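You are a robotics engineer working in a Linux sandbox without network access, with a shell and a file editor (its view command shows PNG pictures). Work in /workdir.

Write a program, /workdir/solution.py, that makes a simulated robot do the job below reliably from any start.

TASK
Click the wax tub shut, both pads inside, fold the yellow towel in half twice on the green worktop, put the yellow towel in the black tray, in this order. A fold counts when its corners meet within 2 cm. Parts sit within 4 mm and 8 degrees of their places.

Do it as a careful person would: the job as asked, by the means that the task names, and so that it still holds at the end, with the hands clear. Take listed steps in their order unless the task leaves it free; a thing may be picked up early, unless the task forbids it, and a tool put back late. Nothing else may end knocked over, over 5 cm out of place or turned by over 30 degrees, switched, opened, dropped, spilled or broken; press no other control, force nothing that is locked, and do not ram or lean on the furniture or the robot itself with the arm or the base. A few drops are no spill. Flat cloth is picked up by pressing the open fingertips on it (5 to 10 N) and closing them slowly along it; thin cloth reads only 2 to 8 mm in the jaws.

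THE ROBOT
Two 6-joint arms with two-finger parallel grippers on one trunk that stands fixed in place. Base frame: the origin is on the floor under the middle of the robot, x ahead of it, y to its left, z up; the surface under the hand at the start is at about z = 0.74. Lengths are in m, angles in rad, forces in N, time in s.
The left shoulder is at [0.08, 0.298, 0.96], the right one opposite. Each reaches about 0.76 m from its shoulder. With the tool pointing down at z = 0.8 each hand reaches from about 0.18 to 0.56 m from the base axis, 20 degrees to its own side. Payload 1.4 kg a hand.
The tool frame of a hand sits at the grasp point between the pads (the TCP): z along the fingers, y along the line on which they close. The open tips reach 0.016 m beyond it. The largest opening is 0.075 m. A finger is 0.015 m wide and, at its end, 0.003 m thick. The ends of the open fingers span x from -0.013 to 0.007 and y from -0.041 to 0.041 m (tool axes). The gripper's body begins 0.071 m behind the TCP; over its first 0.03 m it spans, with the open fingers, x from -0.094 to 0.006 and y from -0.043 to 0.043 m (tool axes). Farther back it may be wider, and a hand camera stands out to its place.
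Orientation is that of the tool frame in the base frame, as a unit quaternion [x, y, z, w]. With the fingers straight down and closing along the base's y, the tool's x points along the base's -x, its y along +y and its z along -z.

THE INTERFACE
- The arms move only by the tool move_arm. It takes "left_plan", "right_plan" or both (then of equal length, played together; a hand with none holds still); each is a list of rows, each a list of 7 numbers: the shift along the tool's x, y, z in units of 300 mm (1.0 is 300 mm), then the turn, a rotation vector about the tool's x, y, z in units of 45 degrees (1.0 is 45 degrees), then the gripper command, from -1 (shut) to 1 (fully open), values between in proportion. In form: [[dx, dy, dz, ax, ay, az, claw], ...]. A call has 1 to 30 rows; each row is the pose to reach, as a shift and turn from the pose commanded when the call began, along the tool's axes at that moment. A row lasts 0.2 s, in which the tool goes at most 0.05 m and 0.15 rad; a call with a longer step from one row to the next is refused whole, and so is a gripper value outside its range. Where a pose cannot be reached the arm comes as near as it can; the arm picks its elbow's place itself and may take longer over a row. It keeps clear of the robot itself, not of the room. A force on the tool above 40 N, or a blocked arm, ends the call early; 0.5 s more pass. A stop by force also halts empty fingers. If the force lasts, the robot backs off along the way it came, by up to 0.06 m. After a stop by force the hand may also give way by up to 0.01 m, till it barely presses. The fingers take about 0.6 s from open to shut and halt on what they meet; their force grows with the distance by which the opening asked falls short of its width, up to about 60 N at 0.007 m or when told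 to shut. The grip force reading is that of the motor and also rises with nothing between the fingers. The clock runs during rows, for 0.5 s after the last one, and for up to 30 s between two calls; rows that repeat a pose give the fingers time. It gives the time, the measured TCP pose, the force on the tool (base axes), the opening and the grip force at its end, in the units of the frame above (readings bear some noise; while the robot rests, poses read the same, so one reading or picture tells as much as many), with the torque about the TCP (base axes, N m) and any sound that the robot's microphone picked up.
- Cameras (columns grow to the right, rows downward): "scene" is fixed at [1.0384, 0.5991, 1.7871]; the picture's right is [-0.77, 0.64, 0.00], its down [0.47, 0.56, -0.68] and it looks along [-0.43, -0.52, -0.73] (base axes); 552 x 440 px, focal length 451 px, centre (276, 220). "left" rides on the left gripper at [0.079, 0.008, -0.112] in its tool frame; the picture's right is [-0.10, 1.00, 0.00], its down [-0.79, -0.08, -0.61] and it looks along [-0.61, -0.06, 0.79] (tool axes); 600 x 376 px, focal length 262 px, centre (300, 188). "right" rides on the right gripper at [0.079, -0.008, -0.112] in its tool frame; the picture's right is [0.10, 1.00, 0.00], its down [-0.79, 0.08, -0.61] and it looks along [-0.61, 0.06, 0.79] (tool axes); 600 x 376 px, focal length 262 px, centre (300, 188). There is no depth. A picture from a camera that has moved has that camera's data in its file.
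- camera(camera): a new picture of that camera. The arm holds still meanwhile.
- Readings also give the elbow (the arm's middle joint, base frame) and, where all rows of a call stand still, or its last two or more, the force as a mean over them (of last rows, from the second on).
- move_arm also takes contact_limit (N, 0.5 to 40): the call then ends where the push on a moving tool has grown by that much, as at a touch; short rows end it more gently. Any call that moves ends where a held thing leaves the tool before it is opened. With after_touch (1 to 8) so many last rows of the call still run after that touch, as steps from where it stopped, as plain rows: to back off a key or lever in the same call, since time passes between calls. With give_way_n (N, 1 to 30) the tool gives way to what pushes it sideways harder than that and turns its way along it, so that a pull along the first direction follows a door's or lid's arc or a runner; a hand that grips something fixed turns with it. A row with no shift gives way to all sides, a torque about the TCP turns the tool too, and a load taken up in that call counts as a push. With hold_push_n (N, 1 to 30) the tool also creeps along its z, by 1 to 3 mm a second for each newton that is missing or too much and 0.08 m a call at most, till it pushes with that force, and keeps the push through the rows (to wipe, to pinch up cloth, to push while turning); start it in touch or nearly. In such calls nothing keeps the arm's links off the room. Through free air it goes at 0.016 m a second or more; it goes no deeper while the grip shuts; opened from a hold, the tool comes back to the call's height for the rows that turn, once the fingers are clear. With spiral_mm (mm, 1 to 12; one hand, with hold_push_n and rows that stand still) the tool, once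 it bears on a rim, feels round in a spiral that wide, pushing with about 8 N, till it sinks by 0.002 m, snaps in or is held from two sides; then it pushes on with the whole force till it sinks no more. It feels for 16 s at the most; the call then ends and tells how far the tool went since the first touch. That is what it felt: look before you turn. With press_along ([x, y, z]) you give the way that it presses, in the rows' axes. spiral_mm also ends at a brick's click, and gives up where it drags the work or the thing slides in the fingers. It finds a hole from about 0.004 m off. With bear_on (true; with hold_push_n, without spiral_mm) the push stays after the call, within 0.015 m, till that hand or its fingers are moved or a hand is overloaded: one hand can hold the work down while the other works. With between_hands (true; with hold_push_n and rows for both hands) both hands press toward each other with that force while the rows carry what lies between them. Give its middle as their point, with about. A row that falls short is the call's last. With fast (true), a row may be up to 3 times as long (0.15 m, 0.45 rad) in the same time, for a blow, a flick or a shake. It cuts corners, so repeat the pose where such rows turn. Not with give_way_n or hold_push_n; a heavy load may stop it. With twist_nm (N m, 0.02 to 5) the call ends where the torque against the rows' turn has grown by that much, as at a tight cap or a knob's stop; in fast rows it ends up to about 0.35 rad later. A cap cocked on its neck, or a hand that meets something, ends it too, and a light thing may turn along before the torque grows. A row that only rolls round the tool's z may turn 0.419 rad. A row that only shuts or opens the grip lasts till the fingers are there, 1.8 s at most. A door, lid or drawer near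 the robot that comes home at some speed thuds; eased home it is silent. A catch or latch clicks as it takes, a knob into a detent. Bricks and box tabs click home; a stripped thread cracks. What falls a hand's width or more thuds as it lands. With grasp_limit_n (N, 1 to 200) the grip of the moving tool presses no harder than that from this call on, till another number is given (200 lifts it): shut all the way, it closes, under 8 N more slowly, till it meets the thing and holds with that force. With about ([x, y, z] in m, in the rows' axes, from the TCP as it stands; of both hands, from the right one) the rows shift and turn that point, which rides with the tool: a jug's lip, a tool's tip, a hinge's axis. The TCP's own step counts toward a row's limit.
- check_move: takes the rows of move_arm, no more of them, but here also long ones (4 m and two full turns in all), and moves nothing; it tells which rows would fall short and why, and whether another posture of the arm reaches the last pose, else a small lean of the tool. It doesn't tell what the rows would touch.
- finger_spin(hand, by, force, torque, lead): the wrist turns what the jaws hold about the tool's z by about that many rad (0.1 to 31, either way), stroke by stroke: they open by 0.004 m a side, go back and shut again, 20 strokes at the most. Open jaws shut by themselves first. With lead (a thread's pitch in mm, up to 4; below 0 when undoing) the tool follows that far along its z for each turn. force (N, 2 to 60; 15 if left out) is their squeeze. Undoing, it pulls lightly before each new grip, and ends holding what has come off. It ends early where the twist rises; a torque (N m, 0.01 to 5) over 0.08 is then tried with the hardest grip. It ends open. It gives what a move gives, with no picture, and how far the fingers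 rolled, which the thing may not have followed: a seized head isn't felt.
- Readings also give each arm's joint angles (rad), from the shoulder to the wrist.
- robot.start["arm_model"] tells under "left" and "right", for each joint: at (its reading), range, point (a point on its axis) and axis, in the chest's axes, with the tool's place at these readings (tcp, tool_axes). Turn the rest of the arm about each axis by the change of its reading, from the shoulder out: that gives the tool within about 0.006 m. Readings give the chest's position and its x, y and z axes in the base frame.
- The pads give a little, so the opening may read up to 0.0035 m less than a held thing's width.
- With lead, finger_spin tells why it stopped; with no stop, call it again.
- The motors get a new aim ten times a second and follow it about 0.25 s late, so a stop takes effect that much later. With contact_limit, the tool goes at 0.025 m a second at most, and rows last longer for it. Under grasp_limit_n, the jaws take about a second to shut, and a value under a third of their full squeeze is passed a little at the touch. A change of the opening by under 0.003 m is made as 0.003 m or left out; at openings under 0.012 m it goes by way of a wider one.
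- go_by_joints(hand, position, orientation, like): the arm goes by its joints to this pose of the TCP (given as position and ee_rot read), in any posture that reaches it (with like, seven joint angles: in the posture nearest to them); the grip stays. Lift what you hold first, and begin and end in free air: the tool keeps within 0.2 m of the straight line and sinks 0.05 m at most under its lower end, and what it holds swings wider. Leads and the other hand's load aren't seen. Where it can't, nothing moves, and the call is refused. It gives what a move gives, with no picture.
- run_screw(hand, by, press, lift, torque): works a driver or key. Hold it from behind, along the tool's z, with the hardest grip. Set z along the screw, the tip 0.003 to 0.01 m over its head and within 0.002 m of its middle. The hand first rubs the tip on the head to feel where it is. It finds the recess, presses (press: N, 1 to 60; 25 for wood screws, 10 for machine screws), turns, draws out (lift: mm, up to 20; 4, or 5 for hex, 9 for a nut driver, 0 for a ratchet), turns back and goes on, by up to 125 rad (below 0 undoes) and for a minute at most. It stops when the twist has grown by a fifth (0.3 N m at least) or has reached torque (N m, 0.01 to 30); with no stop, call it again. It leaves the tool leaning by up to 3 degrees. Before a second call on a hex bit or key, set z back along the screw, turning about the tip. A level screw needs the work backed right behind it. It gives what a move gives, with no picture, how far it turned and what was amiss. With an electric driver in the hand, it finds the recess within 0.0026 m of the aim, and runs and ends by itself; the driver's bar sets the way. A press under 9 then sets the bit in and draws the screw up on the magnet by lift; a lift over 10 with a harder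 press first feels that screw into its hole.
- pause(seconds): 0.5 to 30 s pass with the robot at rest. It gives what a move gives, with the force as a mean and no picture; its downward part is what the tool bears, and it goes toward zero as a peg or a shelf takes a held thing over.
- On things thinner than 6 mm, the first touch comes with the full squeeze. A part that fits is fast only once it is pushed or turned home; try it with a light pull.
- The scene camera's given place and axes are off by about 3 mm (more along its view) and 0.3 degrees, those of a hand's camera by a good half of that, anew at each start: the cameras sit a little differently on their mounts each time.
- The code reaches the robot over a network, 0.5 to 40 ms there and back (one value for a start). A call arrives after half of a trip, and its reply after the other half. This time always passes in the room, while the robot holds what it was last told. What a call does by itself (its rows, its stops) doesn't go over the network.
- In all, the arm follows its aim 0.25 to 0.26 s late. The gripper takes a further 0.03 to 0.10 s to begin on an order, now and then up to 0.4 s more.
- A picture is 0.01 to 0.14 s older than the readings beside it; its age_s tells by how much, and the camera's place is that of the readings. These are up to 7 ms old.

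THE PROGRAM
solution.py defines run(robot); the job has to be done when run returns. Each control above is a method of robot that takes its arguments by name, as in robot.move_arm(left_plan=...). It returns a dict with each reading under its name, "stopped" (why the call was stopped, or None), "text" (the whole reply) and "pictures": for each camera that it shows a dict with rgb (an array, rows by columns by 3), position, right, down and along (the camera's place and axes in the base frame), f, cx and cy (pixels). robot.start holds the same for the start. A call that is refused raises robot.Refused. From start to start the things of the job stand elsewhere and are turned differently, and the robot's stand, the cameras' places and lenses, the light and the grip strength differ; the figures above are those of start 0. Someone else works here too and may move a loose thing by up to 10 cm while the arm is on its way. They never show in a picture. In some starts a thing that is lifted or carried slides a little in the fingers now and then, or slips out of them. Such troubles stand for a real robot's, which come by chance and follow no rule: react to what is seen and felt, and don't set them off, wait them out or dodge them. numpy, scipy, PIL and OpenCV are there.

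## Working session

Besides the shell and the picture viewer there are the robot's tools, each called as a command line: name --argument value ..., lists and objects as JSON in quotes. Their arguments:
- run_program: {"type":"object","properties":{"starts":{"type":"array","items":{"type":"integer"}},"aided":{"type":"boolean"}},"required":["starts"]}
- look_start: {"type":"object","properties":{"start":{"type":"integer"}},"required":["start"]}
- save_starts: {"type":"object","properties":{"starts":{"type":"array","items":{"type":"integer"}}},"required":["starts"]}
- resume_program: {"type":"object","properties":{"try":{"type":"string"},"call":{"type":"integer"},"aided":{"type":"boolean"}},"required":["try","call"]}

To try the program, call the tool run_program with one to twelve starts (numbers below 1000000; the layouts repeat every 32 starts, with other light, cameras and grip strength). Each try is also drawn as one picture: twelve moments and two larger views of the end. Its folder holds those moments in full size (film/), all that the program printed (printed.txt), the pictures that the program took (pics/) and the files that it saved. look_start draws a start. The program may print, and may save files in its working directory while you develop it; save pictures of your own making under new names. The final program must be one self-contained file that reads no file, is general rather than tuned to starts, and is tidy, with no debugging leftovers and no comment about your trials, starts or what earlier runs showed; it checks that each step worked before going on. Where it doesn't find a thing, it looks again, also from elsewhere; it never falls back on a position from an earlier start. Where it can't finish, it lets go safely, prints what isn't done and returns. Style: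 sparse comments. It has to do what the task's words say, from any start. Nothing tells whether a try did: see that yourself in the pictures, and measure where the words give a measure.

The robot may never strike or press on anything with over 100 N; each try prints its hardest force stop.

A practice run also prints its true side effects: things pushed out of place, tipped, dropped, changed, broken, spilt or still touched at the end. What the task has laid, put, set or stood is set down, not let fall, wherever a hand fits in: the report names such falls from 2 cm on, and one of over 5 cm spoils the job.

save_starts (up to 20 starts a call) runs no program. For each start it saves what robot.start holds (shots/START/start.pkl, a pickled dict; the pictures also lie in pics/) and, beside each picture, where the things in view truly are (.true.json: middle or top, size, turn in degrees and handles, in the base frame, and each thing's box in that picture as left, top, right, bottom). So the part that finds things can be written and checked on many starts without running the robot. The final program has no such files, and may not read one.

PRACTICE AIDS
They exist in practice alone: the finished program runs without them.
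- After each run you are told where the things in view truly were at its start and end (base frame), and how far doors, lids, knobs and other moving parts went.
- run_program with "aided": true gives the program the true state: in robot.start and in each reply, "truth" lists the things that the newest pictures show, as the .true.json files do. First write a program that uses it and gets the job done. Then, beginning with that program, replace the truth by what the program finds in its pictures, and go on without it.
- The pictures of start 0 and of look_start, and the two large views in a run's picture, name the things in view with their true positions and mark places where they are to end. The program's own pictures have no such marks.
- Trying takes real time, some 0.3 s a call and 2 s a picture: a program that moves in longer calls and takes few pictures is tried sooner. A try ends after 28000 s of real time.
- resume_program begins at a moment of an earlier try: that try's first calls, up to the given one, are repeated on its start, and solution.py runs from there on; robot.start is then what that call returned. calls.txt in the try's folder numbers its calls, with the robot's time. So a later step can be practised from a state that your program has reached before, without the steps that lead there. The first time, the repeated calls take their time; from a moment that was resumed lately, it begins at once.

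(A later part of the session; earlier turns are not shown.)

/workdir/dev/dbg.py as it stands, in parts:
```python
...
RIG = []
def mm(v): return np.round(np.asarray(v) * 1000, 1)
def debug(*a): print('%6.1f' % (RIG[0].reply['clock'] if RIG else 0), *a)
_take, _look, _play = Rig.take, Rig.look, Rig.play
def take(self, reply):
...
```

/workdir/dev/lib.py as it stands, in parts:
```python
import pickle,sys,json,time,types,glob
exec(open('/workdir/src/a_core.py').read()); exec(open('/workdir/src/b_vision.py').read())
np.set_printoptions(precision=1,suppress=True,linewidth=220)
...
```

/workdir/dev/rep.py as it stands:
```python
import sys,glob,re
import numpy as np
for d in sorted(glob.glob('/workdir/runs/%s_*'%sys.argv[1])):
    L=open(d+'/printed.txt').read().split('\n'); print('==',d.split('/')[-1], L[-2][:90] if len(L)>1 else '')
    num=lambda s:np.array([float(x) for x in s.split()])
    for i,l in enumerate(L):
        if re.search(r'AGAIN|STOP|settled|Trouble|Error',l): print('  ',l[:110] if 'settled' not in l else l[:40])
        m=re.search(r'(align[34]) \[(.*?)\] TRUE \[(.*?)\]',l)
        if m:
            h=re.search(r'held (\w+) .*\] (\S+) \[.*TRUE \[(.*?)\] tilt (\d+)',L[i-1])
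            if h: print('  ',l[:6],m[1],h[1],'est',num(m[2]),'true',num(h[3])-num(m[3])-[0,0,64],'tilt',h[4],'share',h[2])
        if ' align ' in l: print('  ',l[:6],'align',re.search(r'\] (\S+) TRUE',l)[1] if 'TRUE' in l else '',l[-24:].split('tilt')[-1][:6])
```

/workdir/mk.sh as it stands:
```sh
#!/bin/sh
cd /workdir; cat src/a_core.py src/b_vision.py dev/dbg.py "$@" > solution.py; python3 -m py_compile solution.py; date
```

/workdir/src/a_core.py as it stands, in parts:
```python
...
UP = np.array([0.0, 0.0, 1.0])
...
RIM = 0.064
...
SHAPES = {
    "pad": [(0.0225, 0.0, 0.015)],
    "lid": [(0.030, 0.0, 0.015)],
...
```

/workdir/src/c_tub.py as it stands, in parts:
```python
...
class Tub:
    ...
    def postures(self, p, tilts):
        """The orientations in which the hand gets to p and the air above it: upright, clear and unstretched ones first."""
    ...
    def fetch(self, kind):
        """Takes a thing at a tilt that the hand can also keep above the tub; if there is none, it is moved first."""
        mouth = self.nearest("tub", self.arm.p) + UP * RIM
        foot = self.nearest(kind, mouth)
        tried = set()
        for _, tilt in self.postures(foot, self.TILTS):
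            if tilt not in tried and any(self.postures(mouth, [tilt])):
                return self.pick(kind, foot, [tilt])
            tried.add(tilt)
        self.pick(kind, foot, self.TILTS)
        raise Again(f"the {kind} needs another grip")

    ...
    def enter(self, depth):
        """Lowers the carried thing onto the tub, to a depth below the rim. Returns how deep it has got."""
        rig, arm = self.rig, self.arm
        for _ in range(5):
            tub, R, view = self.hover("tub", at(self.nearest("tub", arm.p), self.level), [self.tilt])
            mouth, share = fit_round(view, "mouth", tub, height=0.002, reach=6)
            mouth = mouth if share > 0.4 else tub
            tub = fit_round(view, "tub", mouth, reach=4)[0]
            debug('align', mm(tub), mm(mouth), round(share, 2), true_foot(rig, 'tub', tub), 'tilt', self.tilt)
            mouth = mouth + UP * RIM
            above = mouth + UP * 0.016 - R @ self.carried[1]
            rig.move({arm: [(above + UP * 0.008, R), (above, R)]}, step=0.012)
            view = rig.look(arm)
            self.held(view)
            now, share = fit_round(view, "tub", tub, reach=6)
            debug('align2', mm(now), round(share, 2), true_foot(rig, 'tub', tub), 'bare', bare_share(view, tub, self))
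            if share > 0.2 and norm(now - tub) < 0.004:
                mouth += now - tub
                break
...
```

run_program --starts '[2,5,9,15,19,26]' --aided true

```text
start 2: the program ran to its end; ended at 156 s after 153 calls; force stops 0; side effects: none; picture: runs/014_start2/film.png
truly, at the start (base frame, m): wax tub middle [0.426, 0.425, 0.772], turned 135.0 degrees; wax pad middle [0.539, 0.415, 0.748], turned 43.0 degrees; wax pad middle [0.638, 0.208, 0.748], turned -52.0 degrees; tub lid middle [0.418, 0.275, 0.747], turned 55.0 degrees; yellow towel middle [0.516, -0.048, 0.744], its own corners [[0.322, 0.102, 0.744], [0.357, -0.24, 0.743], [0.712, -0.206, 0.745], [0.673, 0.147, 0.744]], 98% lying open; green worktop top [0.602, -0.05, 0.74], turned -90.0 degrees; black tray top [0.46, -0.4, 0.744], turned -90.0 degrees
truly, at the end (base frame, m): wax tub middle [0.336, 0.389, 0.772], turned 150.0 degrees; tub lid middle [0.336, 0.389, 0.799], turned 78.0 degrees; yellow towel middle [0.516, -0.048, 0.744], its own corners [[0.322, 0.102, 0.744], [0.357, -0.24, 0.743], [0.712, -0.206, 0.745], [0.673, 0.147, 0.744]], 98% lying open; green worktop top [0.602, -0.05, 0.74], turned -90.0 degrees; black tray top [0.46, -0.4, 0.744], turned -90.0 degrees; black tray middle [0.46, -0.4, 0.76], turned -90.0 degrees
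.7  8. ] TRUE [363. 400. 834.] tilt 0
 108.4 align [335.2 391.1 742.4] [335.9 391.5 742.4] 0.76 TRUE [337. 390. 740.] tilt 0 tilt 0.0
 110.1 held pad [334.  392.  820.7] 0.84 [-0.  -0.6  7.7] TRUE [335. 391. 819.] tilt 0
 110.1 align2 [335.1 390.8 742.5] 0.63 TRUE [337. 390. 740.] tilt 0 bare 0.009034051424600417
 115.4 held pad [338.2 392.3 812.1] 0.86 [ 0.1 -0.6  7.6] TRUE [339. 391. 809.] tilt 1
 115.4 align3 [2.4 1.1 5.7] TRUE [337. 390. 740.] tilt 0
 117.0 held pad [333.1 390.5 803.2] 0.85 [-0.4 -0.8  7.9] TRUE [335. 390. 800.] tilt 2
 117.0 align4 [-2.7 -0.8 -3.2] TRUE [337. 390. 740.] tilt 0
 119.2 entered | l tip [334.7 391.9 810.1] F [-2.8 -1.1  4.5] w 45.1 g 22
 119.2 TRUE [337. 390. 740.] tilt 0
 119.2 held pad [333.5 390.8 804. ] 0.95 [ 1.3 -0.6  6.2] TRUE [336. 390. 799.] tilt 2
 122.7 inspect [335.7 391.1 741.2] 0.99 TRUE [337. 390. 740.] tilt 0 65.0 0.97 [[0.769, 0.785, 0], [0.785, 0.801, 0]]
 126.1 pick lid [416.4 276.7 739.7] [417.8 276.1 739.9] 0.98 TRUE [418. 275. 740.] tilt 0 tilt 0.0
 127.3 pick lid [417.8 276.1 739.9] [416.8 276.2 740.4] 0.99 TRUE [418. 275. 740.] tilt 0 tilt 0.0
 128.9 floor 3.9 | l tip [413.9 276.6 744.3] F [0.6 1.  8.3] w 75.0 g 0
 132.3 settled [-1.4  0.4 -0.9] | l tip [415.3 276.5 747.9] F [ 1.1  0.4 -1.5] w 75.0 g 0
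 135.0 held lid [414.8 275.6 763.7] 0.91 [-1.7 -1.   6.7] TRUE [416. 275. 763.] tilt 0
 137.6 held lid [362.9 400.8 836.1] 0.9 [-1.5 -0.9  6.4] TRUE [362. 400. 834.] tilt 0
 137.6 align [335.7 390.5 742.2] [336.4 390.7 742.2] 0.66 TRUE [337. 390. 740.] tilt 0 tilt 0.0
 139.2 held lid [333.8 390.2 820.3] 0.88 [-1.3 -0.9  6.3] TRUE [334. 390. 819.] tilt 0
 139.2 align2 [334.5 390.2 742.2] 0.45 TRUE [337. 390. 740.] tilt 0 bare 0.0016655100624566274
 146.8 held lid [338.4 391.3 811.4] 0.89 [-1.4 -0.9  6.6] TRUE [339. 390. 809.] tilt 1
 146.8 align3 [3.2 0.8 5.3] TRUE [337. 390. 740.] tilt 0
 148.4 held lid [333.  389.5 802.8] 0.88 [-1.2 -0.9  6.7] TRUE [335. 389. 800.] tilt 2
 148.4 align4 [-2.2 -1.  -3.4] TRUE [335. 389. 740.] tilt 0
 150.9 entered | l tip [333.5 390.6 803. ] F [ 0.  -0.8  1.3] w 58.2 g 50
 150.9 TRUE [336. 389. 740.] tilt 0
 150.9 held lid [334.9 390.3 796.2] 0.87 [-1.5 -0.7  6.8] TRUE [336. 389. 793.] tilt 2
 151.9 press 8 | l tip [333.  390.8 800. ] F [1.  0.4 8.1] w 58.2 g 50
 152.8 TEXT ['heard: snap']
 152.8 press 14 | l tip [332.8 391.2 798.4] F [ 0.9 -1.9 14.6] w 58.2 g 50
 156.1 shut [-2.6 -0.3 52.5] 0.9499998442729704 TRUE [336. 389. 792.] tilt 0 TRUE [336. 389. 740.] tilt 0

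start 5: the program ran to its end; ended at 191 s after 195 calls; force stops 0; side effects: none; picture: runs/014_start5/film.png
truly, at the start (base frame, m): wax tub middle [0.343, 0.304, 0.772], turned -173.0 degrees; wax pad middle [0.528, 0.32, 0.748], turned 60.0 degrees; wax pad middle [0.434, 0.446, 0.748], turned -103.0 degrees; tub lid middle [0.209, 0.316, 0.747], turned -86.0 degrees; yellow towel middle [0.45, 0.013, 0.744], its own corners [[0.25, 0.155, 0.744], [0.299, -0.185, 0.743], [0.652, -0.137, 0.745], [0.599, 0.214, 0.744]], 98% lying open; green worktop top [0.502, 0.0, 0.74], turned -90.0 degrees; black tray top [0.36, -0.35, 0.744], turned -90.0 degrees; black tray middle [0.36, -0.35, 0.76], turned -90.0 degrees
truly, at the end (base frame, m): wax tub middle [0.339, 0.304, 0.772], turned -171.0 degrees; tub lid middle [0.339, 0.304, 0.799], turned -93.0 degrees; yellow towel middle [0.45, 0.013, 0.744], its own corners [[0.25, 0.155, 0.744], [0.299, -0.185, 0.743], [0.652, -0.137, 0.745], [0.599, 0.214, 0.744]], 98% lying open; green worktop top [0.502, 0.0, 0.74], turned -90.0 degrees; black tray top [0.36, -0.35, 0.744], turned -90.0 degrees; black tray middle [0.36, -0.35, 0.76], turned -90.0 degrees
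. 827.] tilt 7
 131.7 align [337.  306.7 743. ] [336.9 306.4 743. ] 0.66 TRUE [341. 305. 740.] tilt 0 tilt -0.4363323129985824
 133.5 held lid [331.2 306.3 820. ] 0.88 [-3.1 -1.   8.4] TRUE [336. 304. 814.] tilt 6
 133.5 align2 [342.1 308.1 743. ] 0.2 TRUE [341. 305. 740.] tilt 0 bare 0.0
 139.7 held lid [339.6 306.5 813.1] 0.87 [-3.3 -0.9  8.4] TRUE [344. 304. 805.] tilt 7
 139.7 align3 [2.6 0.  6.1] TRUE [341. 305. 740.] tilt 0
 141.0 held lid [336.  306.4 807.7] 0.87 [-3.1 -1.   8.8] TRUE [340. 304. 801.] tilt 6
 141.0 align4 [-1.  -0.   0.7] TRUE [341. 305. 740.] tilt 0
 145.2 entered | l tip [335.8 307.4 811.6] F [-2.2  0.   7.9] w 58.4 g 41
 145.2 TRUE [341. 304. 740.] tilt 0
 145.2 held lid [335.1 306.4 802.5] 0.85 [-3.4 -0.9  8.4] TRUE [340. 304. 797.] tilt 6
 145.2 AGAIN the lid doesn't snap on
 157.0 inspect [339.4 306.7 739.2] 0.99 TRUE [341. 304. 740.] tilt 0 63.0 0.97 [[0.785, 0.801, 0]]
 160.0 pick lid [421.4 274.8 739.4] [422.9 274.2 740.2] 0.99 TRUE [424. 273. 740.] tilt 0 tilt 0.0
 161.4 pick lid [422.9 274.2 740.2] [422.1 274.4 739.9] 0.98 TRUE [424. 273. 740.] tilt 0 tilt 0.0
 163.0 floor 3.6 | l tip [417.4 275.6 743.5] F [-2.1  1.4  7.1] w 74.8 g 0
 165.2 settled [-0.3  0.7  0.2] | l tip [421.8 275.2 748.2] F [-1.5  1.3  0.4] w 75.2 g 0
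 168.1 held lid [419.5 274.2 761.1] 0.87 [ 0.  -1.2  7.7] TRUE [422. 273. 761.] tilt 0
 170.0 held lid [369.5 307.3 833.8] 0.85 [ 0.3 -1.4  8. ] TRUE [370. 306. 834.] tilt 0
 170.0 align [339.2 305.8 740.5] [339.4 305.9 740.5] 0.71 TRUE [341. 304. 740.] tilt 0 tilt 0.0
 171.6 held lid [338.3 307.3 817.8] 0.85 [ 0.2 -1.4  7.7] TRUE [340. 306. 818.] tilt 0
 171.6 align2 [339.7 305.6 740.5] 0.4 TRUE [341. 304. 740.] tilt 0 bare 0.00837107177164814
 180.8 held lid [341.8 305.6 809.8] 0.85 [ 0.6 -1.2  8. ] TRUE [344. 303. 809.] tilt 1
 180.8 align3 [ 2.  -0.   5.3] TRUE [341. 304. 740.] tilt 0
 182.4 held lid [336.6 306.  801.8] 0.85 [ 0.5 -0.9  7.9] TRUE [339. 304. 800.] tilt 1
 182.4 align4 [-3.2  0.4 -2.6] TRUE [340. 304. 740.] tilt 0
 186.1 entered | l tip [339.  306.9 802.2] F [-0.6 -0.5  1.8] w 58.4 g 40
 186.1 TRUE [340. 304. 740.] tilt 1
 186.1 held lid [338.3 305.5 794.1] 0.86 [ 0.4 -1.3  8.1] TRUE [340. 304. 793.] tilt 2
 187.1 press 8 | l tip [337.9 306.9 800.5] F [ 0.7  0.8 11.6] w 58.4 g 41
 188.0 TEXT ['heard: snap']
 188.0 press 14 | l tip [337.  306.9 798.8] F [ 0.5 -0.6 15.9] w 58.4 g 41
 191.3 shut [-3.9 -0.4 53.2] 0.9532407179805421 TRUE [339. 304. 792.] tilt 0 TRUE [339. 304. 740.] tilt 0

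start 9: the program ran to its end; ended at 103 s after 106 calls; force stops 0; side effects: none; picture: runs/014_start9/film.png
truly, at the start (base frame, m): wax tub middle [0.337, 0.311, 0.772], turned 58.0 degrees; wax pad middle [0.194, 0.422, 0.748], turned -1.0 degrees; wax pad middle [0.479, 0.297, 0.748], turned -117.0 degrees; tub lid middle [0.306, 0.437, 0.747], turned -92.0 degrees; yellow towel middle [0.501, 0.014, 0.744], its own corners [[0.3, 0.155, 0.744], [0.351, -0.185, 0.743], [0.704, -0.135, 0.745], [0.649, 0.216, 0.744]], 97% lying open; green worktop top [0.502, 0.0, 0.74], turned -90.0 degrees; black tray top [0.36, -0.35, 0.744], turned -90.0 degrees
truly, at the end (base frame, m): wax tub middle [0.334, 0.312, 0.772], turned 58.0 degrees; tub lid middle [0.334, 0.312, 0.799], turned -120.0 degrees; yellow towel middle [0.501, 0.014, 0.744], its own corners [[0.3, 0.155, 0.744], [0.351, -0.185, 0.743], [0.704, -0.135, 0.745], [0.649, 0.216, 0.744]], 97% lying open; green worktop top [0.502, 0.0, 0.74], turned -90.0 degrees; black tray top [0.36, -0.35, 0.744], turned -90.0 degrees; black tray middle [0.36, -0.35, 0.76], turned -90.0 degrees
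 [376. 311. 836.] tilt 1
  58.5 align [330.8 312.5 741.9] [330.6 312.2 741.9] 0.81 TRUE [336. 311. 740.] tilt 0 tilt -0.3490658503988659
  60.3 held pad [326.5 310.9 819.1] 0.98 [-1.  -0.1  4.4] TRUE [333. 310. 815.] tilt 1
  60.3 align2 [330.1 312.  742. ] 0.46 TRUE [336. 311. 740.] tilt 0 bare 0.0031275720164609055
  66.4 held pad [332.2 311.8 812.8] 0.98 [-0.9  0.1  4.1] TRUE [338. 310. 808.] tilt 1
  66.4 align3 [2.3 0.1 6.9] TRUE [336. 311. 740.] tilt 0
  67.9 held pad [328.1 311.9 806.4] 0.96 [-1.3  0.3  3.9] TRUE [334. 310. 802.] tilt 1
  67.9 align4 [-1.8  0.2  0.5] TRUE [336. 311. 740.] tilt 0
  71.9 entered | l tip [328.1 311.5 807.4] F [-1.9 -0.4  7. ] w 44.9 g 23
  71.9 TRUE [335. 310. 740.] tilt 0
  71.9 held pad [327.8 311.6 803. ] 0.98 [-1.3  0.1  4.1] TRUE [333. 310. 799.] tilt 2
  75.7 inspect [331.7 312.3 738.8] 0.98 TRUE [335. 311. 740.] tilt 0 65.0 0.96 [[0.785, 0.801, 0], [0.769, 0.785, 0]]
  79.1 pick lid [302.8 439.  740.3] [304.  440.7 740.4] 0.97 TRUE [306. 437. 740.] tilt 0 tilt 0.0
  80.5 pick lid [304.  440.7 740.4] [302.8 440.3 740.9] 0.97 TRUE [306. 437. 740.] tilt 0 tilt 0.0
  82.2 floor 0.4 | l tip [298.5 438.  741.4] F [-1.2 -1.5  7.4] w 74.9 g 0
  83.3 settled [-1.5 -0.9 -1.4] | l tip [301.2 439.4 744.5] F [-0.1  0.  -2.4] w 75.0 g 0
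  86.1 held lid [302.3 440.1 765.1] 0.96 [0.4 0.5 3.9] TRUE [306. 437. 764.] tilt 0
  88.7 held lid [359.3 308.8 840.3] 0.88 [ 0.6 -0.2  3.7] TRUE [363. 308. 841.] tilt 0
  88.7 align [328.7 313.3 738.9] [329.6 313.  738.8] 0.74 TRUE [335. 311. 740.] tilt 0 tilt 0.0
  90.3 held lid [327.3 311.7 816.7] 0.92 [ 0.3 -0.3  3.7] TRUE [331. 310. 817.] tilt 0
  90.3 align2 [330.5 313.  738.9] 0.44 TRUE [335. 311. 740.] tilt 0 bare 0.03485721946641641
  94.7 held lid [334.9 313.3 808.3] 0.94 [0.7 0.2 3.9] TRUE [339. 312. 808.] tilt 1
  94.7 align3 [3.5 0.6 5.4] TRUE [335. 311. 740.] tilt 0
  96.2 held lid [329.9 312.9 800.6] 0.9 [ 0.5 -0.1  3.9] TRUE [334. 312. 800.] tilt 1
  96.2 align4 [-1.5  0.1 -2.2] TRUE [335. 311. 740.] tilt 0
  97.6 entered | l tip [330.7 313.  798.1] F [-1.6 -0.3  0.7] w 58.1 g 45
  97.6 TRUE [334. 312. 740.] tilt 0
  97.6 held lid [330.4 312.9 794. ] 0.93 [ 0.2 -0.1  4.2] TRUE [334. 312. 793.] tilt 1
  98.5 press 8 | l tip [330.7 313.  796. ] F [ 1.  -0.5  7. ] w 58.1 g 45
  99.4 TEXT ['heard: snap']
  99.4 press 14 | l tip [330.7 313.  794.1] F [ 0.3  0.5 13.5] w 58.1 g 45
 103.3 shut [ 0.1 -0.1 53.6] 0.96646517945604 TRUE [334. 312. 792.] tilt 0 TRUE [334. 312. 740.] tilt 0

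start 15: the program ran to its end; ended at 108 s after 123 calls; force stops 0; side effects: none; picture: runs/014_start15/film.png
truly, at the start (base frame, m): wax tub middle [0.274, 0.189, 0.772], turned -72.0 degrees; wax pad middle [0.563, 0.268, 0.748], turned 122.0 degrees; wax pad middle [0.241, 0.109, 0.748], turned -9.0 degrees; tub lid middle [0.316, 0.079, 0.747], turned -176.0 degrees; yellow towel middle [0.492, -0.143, 0.744], its own corners [[0.287, -0.008, 0.744], [0.347, -0.346, 0.743], [0.699, -0.286, 0.745], [0.634, 0.064, 0.744]], 98% lying open; green worktop top [0.502, -0.15, 0.74], turned -90.0 degrees; black tray top [0.36, -0.5, 0.744], turned -90.0 degrees; black tray middle [0.36, -0.5, 0.76], turned -90.0 degrees
truly, at the end (base frame, m): wax tub middle [0.268, 0.191, 0.772], turned -72.0 degrees; tub lid middle [0.268, 0.191, 0.799], turned -162.0 degrees; yellow towel middle [0.492, -0.143, 0.744], its own corners [[0.287, -0.008, 0.744], [0.347, -0.346, 0.743], [0.699, -0.286, 0.745], [0.634, 0.064, 0.744]], 98% lying open; green worktop top [0.502, -0.15, 0.74], turned -90.0 degrees; black tray top [0.36, -0.5, 0.744], turned -90.0 degrees; black tray middle [0.36, -0.5, 0.76], turned -90.0 degrees
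.   9.9] TRUE [296. 173. 832.] tilt 2
  64.0 align [271.2 191.4 740.7] [271.7 191.5 740.6] 0.83 TRUE [271. 190. 740.] tilt 0 tilt 0.0
  65.7 held pad [268.8 192.2 819.4] 0.84 [-1.7  1.9  9.9] TRUE [269. 191. 818.] tilt 1
  65.7 align2 [270.6 191.3 740.7] 0.51 TRUE [271. 190. 740.] tilt 0 bare 0.00838902317645386
  69.2 held pad [274.5 189.6 811.4] 0.8 [-1.2  2.3  9.3] TRUE [274. 188. 808.] tilt 2
  69.2 align3 [ 3.4 -1.8  6.7] TRUE [271. 190. 740.] tilt 0
  70.9 held pad [268.7 192.3 801.4] 0.89 [-1.8  2.   9.8] TRUE [269. 191. 799.] tilt 2
  70.9 align4 [-2.4  1.  -3.2] TRUE [270. 190. 740.] tilt 0
  72.1 entered | l tip [267.4 190.8 808.3] F [-2.   0.4 -0.2] w 45.2 g 22
  72.1 TRUE [270. 190. 740.] tilt 0
  72.1 held pad [269.  192.3 798.9] 0.84 [-1.1  2.   9.3] TRUE [270. 190. 796.] tilt 2
  75.5 inspect [270.9 191.3 739. ] 0.96 TRUE [270. 190. 740.] tilt 0 65.0 0.97 [[0.785, 0.801, 0], [0.769, 0.785, 0]]
  78.9 pick lid [315.5  80.2 740.8] [317.1  78.  740.9] 0.99 TRUE [316.  79. 740.] tilt 0 tilt 0.0
  80.4 pick lid [317.1  78.  740.9] [315.7  79.  741.2] 1.0 TRUE [316.  79. 740.] tilt 0 tilt 0.0
  82.0 floor 1.1 | l tip [313.9  78.9 742.3] F [0.4 0.2 7.3] w 74.9 g 0
  87.3 settled [-1.1  0.7 -1.5] | l tip [314.7  79.7 745.3] F [ 2.1 -0.9 -1.8] w 75.0 g 0
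  90.2 held lid [315.5  82.3 763.3] 0.99 [-1.3  2.5  4.7] TRUE [316.  83. 762.] tilt 0
  92.5 held lid [299.5 180.  838.6] 0.98 [-1.2  1.7  4.8] TRUE [299. 179. 838.] tilt 0
  92.5 align [269.2 190.8 739.9] [270.  190.9 739.9] 0.76 TRUE [270. 190. 740.] tilt 0 tilt 0.0
  94.1 held lid [268.3 191.8 818.9] 1.0 [-1.1  2.   4.6] TRUE [268. 190. 818.] tilt 0
  94.1 align2 [269.3 191.5 739.9] 0.34 TRUE [270. 190. 740.] tilt 0 bare 0.010107816711590296
  99.7 held lid [273.4 189.8 808.8] 1.0 [-1.2  2.3  4.8] TRUE [273. 188. 808.] tilt 0
  99.7 align3 [ 3.3 -1.7  4.9] TRUE [270. 190. 740.] tilt 0
 101.2 held lid [268.2 192.4 800.9] 1.0 [-1.4  2.   4.7] TRUE [268. 191. 799.] tilt 2
 101.2 align4 [-1.9  0.9 -3. ] TRUE [268. 191. 740.] tilt 0
 102.6 entered | l tip [266.9 190.7 799.5] F [-1.4  1.1  0.4] w 58.4 g 43
 102.6 TRUE [268. 191. 740.] tilt 0
 102.6 held lid [268.9 192.2 795. ] 0.99 [-1.4  2.2  4.4] TRUE [269. 191. 793.] tilt 2
 103.5 press 8 | l tip [266.7 190.7 797.7] F [1.3 0.4 9.5] w 58.4 g 43
 104.4 TEXT ['heard: snap']
 104.4 press 14 | l tip [265.9 191.2 796.6] F [ 1.4 -0.7 16.4] w 58.4 g 43
 107.8 shut [-2.9  2.3 53.9] 0.8755473882299548 TRUE [268. 191. 792.] tilt 0 TRUE [268. 191. 740.] tilt 0

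start 19: the program ran to its end; ended at 193 s after 182 calls; force stops 0; side effects: none; picture: runs/014_start19/film.png
truly, at the start (base frame, m): wax tub middle [0.488, 0.405, 0.772], turned 141.0 degrees; wax pad middle [0.659, 0.24, 0.748], turned 0.0 degrees; wax pad middle [0.575, 0.167, 0.748], turned 83.0 degrees; tub lid middle [0.394, 0.114, 0.747], turned 21.0 degrees; yellow towel middle [0.594, -0.083, 0.744], its own corners [[0.394, 0.059, 0.744], [0.442, -0.28, 0.743], [0.796, -0.234, 0.745], [0.744, 0.118, 0.744]], 98% lying open; green worktop top [0.652, -0.1, 0.74], turned -90.0 degrees; black tray top [0.51, -0.45, 0.744], turned -90.0 degrees
truly, at the end (base frame, m): wax tub middle [0.504, 0.411, 0.772], turned 141.0 degrees; tub lid middle [0.504, 0.411, 0.799], turned 64.0 degrees; yellow towel middle [0.594, -0.083, 0.744], its own corners [[0.394, 0.059, 0.744], [0.442, -0.28, 0.743], [0.796, -0.234, 0.745], [0.744, 0.118, 0.744]], 98% lying open; green worktop top [0.652, -0.1, 0.74], turned -90.0 degrees; black tray top [0.51, -0.45, 0.744], turned -90.0 degrees; black tray middle [0.51, -0.45, 0.76], turned -90.0 degrees; red tray middle [0.41, 0.81, 0.753], turned -90.0 degrees
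RUE [669. 190. 766.] tilt 0
 145.6 held pad [495.1 412.6 836.6] 0.8 [3.6 0.4 6.1] TRUE [491. 411. 838.] tilt 1
 145.6 align [499.9 412.5 737.1] [501.3 412.5 737.1] 0.64 TRUE [499. 410. 740.] tilt 0 tilt 0.6108652381980153
 147.1 held pad [496.4 411.7 812.5] 0.86 [4.  0.5 5.7] TRUE [494. 409. 813.] tilt 1
 147.1 align2 [501.  412.9 737.2] 0.67 TRUE [499. 410. 740.] tilt 0 bare 0.02285063911749256
 151.0 held pad [503.9 413.8 806.1] 0.81 [4.  0.6 5.4] TRUE [501. 411. 807.] tilt 1
 151.0 align3 [1.4 0.8 4.9] TRUE [499. 410. 740.] tilt 0
 152.2 held pad [499.2 412.8 800.8] 0.77 [5.8 0.8 3.4] TRUE [499. 411. 801.] tilt 1
 152.2 align4 [-3.3 -0.2 -0.4] TRUE [499. 410. 740.] tilt 0
 156.1 entered | l tip [507.9 414.3 805.9] F [-4.5 -0.8  8. ] w 45.1 g 22
 156.1 TRUE [503. 411. 740.] tilt 1
 156.1 held pad [506.6 414.7 799.3] 0.66 [4.7 0.7 4.7] TRUE [505. 413. 801.] tilt 1
 160.8 inspect [503.1 413.7 736.6] 0.96 TRUE [503. 411. 740.] tilt 0 65.0 0.97 [[0.769, 0.785, 0], [0.785, 0.801, 0]]
 165.6 pick lid [394.9 116.1 737.4] [394.5 112.4 738.9] 0.99 TRUE [394. 114. 740.] tilt 0 tilt 0.0
 167.2 pick lid [394.5 112.4 738.9] [394.2 112.8 738.9] 0.99 TRUE [394. 114. 740.] tilt 0 tilt 0.0
 168.8 floor 1.1 | l tip [391.7 114.4 740. ] F [0.3 0.3 7.2] w 74.9 g 0
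 171.9 settled [-1.1  0.6 -1.6] | l tip [393.1 113.4 742.8] F [ 1.8 -1.4 -1.4] w 74.9 g 0
 174.9 held lid [393.3 114.4 761.9] 0.88 [-0.2  1.1  4.6] TRUE [393. 115. 763.] tilt 0
 178.8 held lid [499.5 418.1 838.3] 0.87 [0.3 0.4 4.3] TRUE [499. 419. 840.] tilt 0
 178.8 align [503.5 410.  736.6] [503.5 410.  736.6] 0.38 TRUE [503. 411. 740.] tilt 0 tilt 0.0
 180.3 held lid [501.6 410.1 814. ] 0.86 [-0.1  0.7  4.6] TRUE [502. 408. 816.] tilt 0
 180.3 align2 [503.3 413.8 736.6] 0.44 TRUE [503. 411. 740.] tilt 0 bare 0.038236077804423126
 185.2 held lid [506.1 414.2 807.6] 0.87 [-0.   0.6  4.6] TRUE [506. 412. 809.] tilt 1
 185.2 align3 [2.8 0.4 7. ] TRUE [503. 411. 740.] tilt 0
 186.7 held lid [501.7 412.8 795.9] 0.84 [-0.1  0.3  4.6] TRUE [502. 411. 798.] tilt 1
 186.7 align4 [-1.6 -1.  -4.7] TRUE [503. 411. 740.] tilt 0
 188.8 entered | l tip [503.6 413.2 795.4] F [-0.9 -1.2  2.4] w 58.2 g 40
 188.8 TRUE [504. 411. 740.] tilt 0
 188.8 held lid [503.7 413.6 790.6] 0.83 [-0.3  0.3  4.9] TRUE [504. 411. 793.] tilt 1
 189.8 TEXT ['heard: snap']
 189.8 press 8 | l tip [503.6 413.2 792.7] F [ 3.7  1.8 12.4] w 58.2 g 41
 193.2 shut [ 0.2  4.4 52.9] 0.9607359541430249 TRUE [504. 411. 792.] tilt 0 TRUE [504. 411. 740.] tilt 0

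start 26: the program ran to its end; ended at 167 s after 185 calls; force stops 0; side effects: none; picture: runs/014_start26/film.png
truly, at the start (base frame, m): wax tub middle [0.566, 0.531, 0.772], turned 18.0 degrees; wax pad middle [0.428, 0.481, 0.748], turned -167.0 degrees; wax pad middle [0.462, 0.326, 0.748], turned 41.0 degrees; tub lid middle [0.33, 0.576, 0.747], turned -132.0 degrees; yellow towel middle [0.452, 0.058, 0.744], its own corners [[0.254, 0.202, 0.744], [0.298, -0.138, 0.743], [0.652, -0.095, 0.745], [0.604, 0.258, 0.744]], 98% lying open; green worktop top [0.552, 0.05, 0.74], turned -90.0 degrees; black tray top [0.41, -0.3, 0.744], turned -90.0 degrees; black tray middle [0.41, -0.3, 0.76], turned -90.0 degrees
truly, at the end (base frame, m): wax tub middle [0.565, 0.537, 0.772], turned 16.0 degrees; tub lid middle [0.565, 0.537, 0.799], turned -144.0 degrees; yellow towel middle [0.452, 0.058, 0.744], its own corners [[0.254, 0.202, 0.744], [0.298, -0.138, 0.743], [0.652, -0.095, 0.745], [0.604, 0.258, 0.744]], 98% lying open; green worktop top [0.552, 0.05, 0.74], turned -90.0 degrees; black tray top [0.41, -0.3, 0.744], turned -90.0 degrees; black tray middle [0.41, -0.3, 0.76], turned -90.0 degrees
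k lid [332.1 581.  738.9] [331.4 581.8 740.1] 0.98 TRUE [330. 576. 740.] tilt 0 tilt 0.3490658503988659
  86.5 pick lid [331.4 581.8 740.1] [331.3 581.2 740. ] 1.02 TRUE [330. 576. 740.] tilt 0 tilt 0.3490658503988659
  88.1 floor 3.9 | l tip [326.5 577.4 745.7] F [-1.7 -3.5 10.7] w 74.8 g 0
  89.2 settled [-1.8 -0.7 -0.6] | l tip [329.5 580.5 749.6] F [-0.5 -0.6 -1.3] w 74.9 g 0
  92.0 held lid [328.2 581.4 765.1] 0.92 [2.3 1.2 8.8] TRUE [327. 576. 764.] tilt 0
  94.3 STOP stopped in row 6 (left hand): the held thing left the tool; the commanded pose is now the measured one
  94.3 AGAIN the lid has slipped
 100.0 inspect [567.4 540.2 739.6] 0.94 TRUE [563. 536. 740.] tilt 0 63.0 0.96 [[0.785, 0.801, 0]]
 112.2 AGAIN the lid isn't where it was seen
 117.6 inspect [566.9 540.5 739.2] 0.95 TRUE [563. 536. 740.] tilt 0 63.0 0.95 [[0.785, 0.801, 0]]
 131.2 pick lid [371.2 613.  739.5] [370.7 613.1 739.7] 0.88 TRUE [369. 608. 740.] tilt 0 tilt 0.3490658503988659
 132.4 pick lid [370.7 613.1 739.7] [370.6 613.  739.8] 0.84 TRUE [369. 608. 740.] tilt 0 tilt 0.3490658503988659
 134.0 floor 3.8 | l tip [366.9 608.1 745.4] F [-1.2 -2.5  8.7] w 74.3 g 0
 138.3 settled [ 0.6 -0.   0.2] | l tip [371.3 613.  750.1] F [ 1.4  1.6 -2.2] w 74.6 g 0
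 141.2 held lid [367.  610.3 775.2] 0.27 [ 5.7  1.3 -2.9] TRUE [367. 606. 761.] tilt 1
 141.2 held lid [368.5 611.7 760.7] 0.97 [ 8.8  1.2 11.4] TRUE [367. 606. 761.] tilt 1
 144.2 held lid [560.9 534.  826.8] 0.98 [ 9.2  1.1 11. ] TRUE [556. 529. 826.] tilt 2
 144.2 align [566.8 540.6 739.2] [566.8 540.6 739.2] 0.4 TRUE [563. 536. 740.] tilt 0 tilt 0.3490658503988659
 145.4 held lid [566.5 539.7 825.8] 0.97 [ 9.1  1.2 11.1] TRUE [560. 535. 825.] tilt 1
 145.4 align2 [569.6 540.7 739.2] 0.57 TRUE [563. 536. 740.] tilt 0 bare 0.05066292982645252
 159.0 held lid [572.2 541.9 813.9] 0.96 [ 9.5  0.9 10. ] TRUE [567. 538. 813.] tilt 1
 159.0 align3 [ 2.6  1.2 10.7] TRUE [564. 536. 740.] tilt 0
 160.4 held lid [570.  541.1 800.7] 0.94 [ 8.8  1.1 11.6] TRUE [565. 537. 802.] tilt 1
 160.4 align4 [ 0.4  0.5 -2.5] TRUE [564. 536. 740.] tilt 0
 162.5 entered | l tip [574.8 542.1 806. ] F [-6.9 -2.3  1.6] w 57.5 g 44
 162.5 TRUE [564. 536. 740.] tilt 1
 162.5 held lid [571.6 541.5 790.3] 0.73 [ 8.3  0.7 13.8] TRUE [565. 537. 792.] tilt 4
 163.5 TEXT ['heard: snap']
 163.5 press 8 | l tip [575.1 542.3 801.8] F [ 2.8  1.2 13. ] w 57.5 g 44
 166.8 shut [ 4.6  1.5 53. ] 1.009015453140124 TRUE [565. 537. 792.] tilt 0 TRUE [565. 537. 740.] tilt 0
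```

```bash
cd /workdir && python3 - <<'EOF'
s=open('dev/dbg.py').read()
s=s.replace('''def debug(*a): print('%6.1f' % (RIG[0].reply['clock'] if RIG else 0), *a)''','''def debug(*a):
    with open('debug.txt', 'a') as f: print('%6.1f' % (RIG[0].reply['clock'] if RIG else 0), *a, file=f)''')
open('dev/dbg.py','w').write(s)
s=open('dev/rep.py').read()
s=s.replace("open(d+'/printed.txt')","open(d+('/debug.txt' if glob.glob(d+'/debug.txt') else '/printed.txt'))")
s=s.replace("if re.search(r'AGAIN|STOP|settled|Trouble|Error',l)","if re.search(r'AGAIN|STOP|Trouble|Error',l)").replace("(align[34])","(align[4])")
s=s.replace("        if ' align ' in l","        if 0 and ' align ' in l")
open('dev/rep.py','w').write(s)
EOF
python3 dev/rep.py 014; sed -n '/ 8[0-9]\.[0-9] /,/ 12[0-9]\.[0-9] /p' runs/014_start5/printed.txt | cut -c1-150 | head -42
```

```text
== 014_start15  107.8 shut [-2.9  2.3 53.9] 0.8755473882299548 TRUE [268. 191. 792.] tilt 0 TRUE [268. 19
     38.8 align4 pad est [-1.5  0.8 -1.3] true [-2.  1. -3.] tilt 1 share 0.86
     70.9 align4 pad est [-2.4  1.  -3.2] true [-1.  1. -5.] tilt 2 share 0.89
    101.2 align4 lid est [-1.9  0.9 -3. ] true [ 0.  0. -5.] tilt 2 share 1.0
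== 014_start19  193.2 shut [ 0.2  4.4 52.9] 0.9607359541430249 TRUE [504. 411. 792.] tilt 0 TRUE [504. 41
     42.3 align4 pad est [ 0.5 -0.5  0.9] true [ 2.  1. -3.] tilt 2 share 0.86
     55.0 align4 pad est [ 1.6 -0.  -0.1] true [ 2.  1. -3.] tilt 1 share 0.85
     70.5 align4 pad est [-4.5 -1.3  1.8] true [ 0.  1. -3.] tilt 1 share 0.88
     75.0 AGAIN the pad doesn't go in
    112.4 align4 pad est [-2.3 -0.9 -4.8] true [-1.  0. -6.] tilt 1 share 0.85
    121.5 AGAIN the pad has moved
    152.2 align4 pad est [-3.3 -0.2 -0.4] true [ 0.  1. -3.] tilt 1 share 0.77
    186.7 align4 lid est [-1.6 -1.  -4.7] true [-1.  0. -6.] tilt 1 share 0.84
== 014_start2  156.1 shut [-2.6 -0.3 52.5] 0.9499998442729704 TRUE [336. 389. 792.] tilt 0 TRUE [336. 38
     45.3 align4 pad est [-3.3 -0.8 -2.2] true [-4. -1. -2.] tilt 1 share 0.87
     82.1 align4 pad est [-2.  -0.7 -2.1] true [-5. -1. -2.] tilt 3 share 0.73
     83.2 AGAIN the pad has slipped
    117.0 align4 pad est [-2.7 -0.8 -3.2] true [-2.  0. -4.] tilt 2 share 0.85
    148.4 align4 lid est [-2.2 -1.  -3.4] true [ 0.  0. -4.] tilt 2 share 0.88
== 014_start26  166.8 shut [ 4.6  1.5 53. ] 1.009015453140124 TRUE [565. 537. 792.] tilt 0 TRUE [565. 537
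     41.0 align4 pad est [-2.2 -1.3 -2.2] true [-4. -2. -1.] tilt 1 share 0.82
     75.1 align4 pad est [-0.8 -0.4 -1.7] true [-2. -1. -1.] tilt 2 share 0.8
     94.3 STOP stopped in row 6 (left hand): the held thing left the tool; the commanded pose is now the measured
     94.3 AGAIN the lid has slipped
    112.2 AGAIN the lid isn't where it was seen
    160.4 align4 lid est [ 0.4  0.5 -2.5] true [ 1.  1. -2.] tilt 1 share 0.94
== 014_start5  191.3 shut [-3.9 -0.4 53.2] 0.9532407179805421 TRUE [339. 304. 792.] tilt 0 TRUE [339. 30
     40.7 align4 pad est [-3.3 -0.1 -3.9] true [-1.  0. -5.] tilt 2 share 0.87
     72.6 align4 pad est [-1.8 -0.3 -3.3] true [-2.  0. -5.] tilt 1 share 0.84
    105.0 align4 lid est [-2.4 -0.4  1.9] true [-3. -1.  0.] tilt 1 share 0.87
    125.2 align4 lid est [-2.1 -0.4 -0.8] true [-3. -1. -3.] tilt 3 share 0.86
    141.0 align4 lid est [-1.  -0.   0.7] true [-1. -1. -3.] tilt 6 share 0.87
    145.2 AGAIN the lid doesn't snap on
    182.4 align4 lid est [-3.2  0.4 -2.6] true [-1.  0. -4.] tilt 1 share 0.85
== 014_start9  103.3 shut [ 0.1 -0.1 53.6] 0.96646517945604 TRUE [334. 312. 792.] tilt 0 TRUE [334. 312.
     38.3 align4 pad est [-1.6 -0.3 -2. ] true [-2.  0. -3.] tilt 2 share 0.86
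     67.9 align4 pad est [-1.8  0.2  0.5] true [-2. -1. -2.] tilt 1 share 0.96
     96.2 align4 lid est [-1.5  0.1 -2.2] true [-1.  1. -4.] tilt 1 share 0.9
  82.5 pick lid [202.6 322.1 742.7] [203.6 321.3 743.4] 0.99 TRUE [209. 316. 740.] tilt 0 tilt -0.4363323129985824
  84.1 pick lid [203.6 321.3 743.4] [202.6 321.9 743.7] 0.99 TRUE [209. 316. 740.] tilt 0 tilt -0.4363323129985824
  85.7 floor 5.3 | l tip [196.2 323.3 751. ] F [ 2.4 -3.8 12.4] w 74.4 g 0
  87.7 settled [ 0.1 -0.9 -1.7] | l tip [202.8 321.  753.9] F [-0.1 -0.2 -1.4] w 74.4 g 0
  90.9 held lid [203.9 320.5 768.7] 0.86 [-2.9 -0.3  9.1] TRUE [210. 315. 765.] tilt 0
  94.1 held lid [360.6 309.3 834.6] 0.87 [-3.  -1.2  9.3] TRUE [364. 308. 833.] tilt 1
  94.1 align [336.7 306.2 740.6] [336.7 306.1 740.6] 0.48 TRUE [342. 304. 740.] tilt 0 tilt -0.4363323129985824
  95.7 held lid [333.9 306.6 819.5] 0.87 [-3.3 -1.1  9.1] TRUE [339. 305. 818.] tilt 1
  95.7 align2 [336.7 306.2 740.6] 0.0 TRUE [342. 304. 740.] tilt 0 bare 0.0
 103.7 held lid [337.3 305.5 810.8] 0.86 [-2.6 -1.2  9.2] TRUE [342. 303. 808.] tilt 1
 103.7 align3 [ 0.6 -0.6  6.2] TRUE [342. 304. 740.] tilt 0
 105.0 held lid [334.2 305.7 806.5] 0.87 [-3.2 -1.   9.2] TRUE [339. 303. 804.] tilt 1
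 105.0 align4 [-2.4 -0.4  1.9] TRUE [342. 304. 740.] tilt 0
 110.4 entered | l tip [334.6 306.9 813.5] F [-1.1 -1.1  8.4] w 58.4 g 41
 110.4 TRUE [342. 305. 740.] tilt 0
 110.4 held lid [333.4 306.  804.4] 0.88 [-3.1 -0.9  8.7] TRUE [338. 304. 802.] tilt 2
 112.4 held lid [375.4 305.9 832.7] 0.85 [-2.7 -1.   9. ] TRUE [379. 305. 827.] tilt 5
 112.4 align [336.9 306.5 742.9] [336.8 306.4 742.9] 0.65 TRUE [342. 305. 740.] tilt 0 tilt -0.4363323129985824
 114.1 held lid [334.5 306.  821.6] 0.87 [-3.4 -0.9  8.8] TRUE [339. 304. 817.] tilt 4
 114.1 align2 [336.9 306.5 742.9] 0.0 TRUE [342. 305. 740.] tilt 0 bare 0.0
 123.8 held lid [337.8 305.9 813.7] 0.87 [-3.1 -1.1  8.7] TRUE [342. 304. 808.] tilt 5
```

```bash
cd /workdir && python3 - <<'EOF'
s=open('src/a_core.py').read()
s=s.replace('"pad": [(0.0225, 0.0, 0.015)]','"pad": [(0.0225, 0.001, 0.016)]')
open('src/a_core.py','w').write(s)
s=open('src/c_tub.py').read()
s=s.replace("mouth = mouth + UP * RIM\n","mouth = mouth + UP * (RIM + 0.001)\n")
s=s.replace('''        """Takes a thing at a tilt that the hand can also keep above the tub; if there is none, it is moved first."""''','''        """Takes a thing at a tilt that also suits the tub; if there is none, it is moved to a better place first."""''')
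s=s.replace('''        for _, tilt in self.postures(foot, self.TILTS):
            if tilt not in tried''','''        for _, tilt in self.postures(foot, self.TILTS[np.abs(self.TILTS - self.tilt) < np.radians(16)]):
            if tilt not in tried''')
open('src/c_tub.py','w').write(s)
EOF
grep -n "TOWEL\|drag\|over\|down\|open\|up " runs/006_start2/printed.txt | cut -c1-210 | tail -24; ls runs/006_start2/pics | grep scene.png
```

```text
13:  27.2 down | l tip [331.6  70.4 742.1] err [-1.4  0.5  4.1] F [-0.1  0.6  5.3] w 39.9 g 0 | r tip [ 376.9 -222.8  744.1] err [-0.6 -0.   6.1] F [-1.8  1.7  8.8] w 39.9 g 0
15:   TOWEL  [[321, 102, 745], [357, -240, 741], [712, -206, 745], [673, 147, 744]] 0.757 0.98
17:   TOWEL  [[325, 102, 745], [358, -240, 741], [705, -210, 745], [673, 147, 743]] 0.756 0.98
20:   TOWEL  [[332, 103, 744], [364, -240, 742], [700, -211, 745], [671, 146, 743]] 0.756 0.97
23:   TOWEL  [[339, 104, 744], [364, -238, 743], [694, -213, 745], [668, 145, 743]] 0.756 0.96
25:   TOWEL  [[341, 105, 744], [362, -235, 743], [692, -214, 745], [666, 144, 743]] 0.756 0.95
28:   TOWEL  [[342, 101, 790], [370, -233, 775], [688, -217, 745], [662, 141, 744]] 0.803 0.94
29:  49.5 drag | l tip [235.3  67.  867.5] err [-1.8 -0.6 -2.5] F [ 2.  -2.  -0.8] w 4.2 g 48 | r tip [ 273.1 -237.6  871.4] err [-1.3 -0.1  1.4] F [2.7 1.4 0.8] w 4.0 g 49
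30:   TOWEL  [[240, 100, 867], [266, -247, 856], [538, -240, 745], [520, 117, 744]] 0.881 0.8
31:  51.3 over | l tip [323.   76.5 902.6] err [ 2.   0.4 -2.4] F [-2.9  2.3 -1.1] w 4.2 g 49 | r tip [ 357.9 -230.1  902.2] err [-0.1 -0.7 -2.8] F [-3.2  0.6 -1.4] w 4.0 g 50
32:   TOWEL  [[323, 105, 904], [350, -239, 887], [538, -240, 745], [520, 117, 744]] 0.916 0.58
33:  55.0 over | l tip [482.1  91.7 816.3] err [ 1.8 -0.2 -3.7] F [-5.6  2.9 -1.1] w 4.2 g 49 | r tip [ 515.3 -213.2  815.6] err [-2.   0.3 -4.4] F [-5.4 -1.2 -1. ] w 4.0 g 50
34:   TOWEL  [[479, 116, 818], [507, -223, 801], [538, -240, 745], [520, 117, 744]] 0.83 0.46
35:  56.4 down | l tip [496.3  91.7 760.1] err [ 1.1 -1.7 -4.9] F [-5.5  2.8  0.2] w 4.2 g 48 | r tip [ 530.7 -210.7  761.7] err [-1.5  1.3 -3.3] F [-5.2 -1.   0.7] w 4.0 g 50
36:   TOWEL  [[493, 117, 762], [518, -221, 754], [538, -240, 743], [520, 117, 744]] 0.774 0.46
37:  58.6 open | l tip [496.2  90.1 760.3] err [ 1.  -3.2 -4.7] F [-2.2  1.   0.5] w 30.2 g 0 | r tip [ 530.5 -210.2  762. ] err [-1.7  1.8 -3. ] F [-0.3  0.1  0. ] w 30.0 g 0
38:   TOWEL  [[483, 117, 767], [519, -225, 756], [538, -240, 745], [520, 117, 744]] 0.774 0.47
39:  60.2 up | l tip [510.3  99.9 817.4] err [ 0.7  0.1 -2.6] F [-5.9  2.7  0. ] w 30.2 g 0 | r tip [ 546.9 -216.6  816.5] err [-0.7 -1.1 -3.5] F [-6.6 -0.8 -1.4] w 30.0 g 0
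40:   TOWEL  [[542, 124, 746], [518, -217, 761], [538, -240, 745], [520, 117, 743]] 0.773 0.52
000_scene.png
001_scene.png
060_scene.png
064_scene.png
068_scene.png
073_scene.png
077_scene.png
081_scene.png
085_scene.png
```

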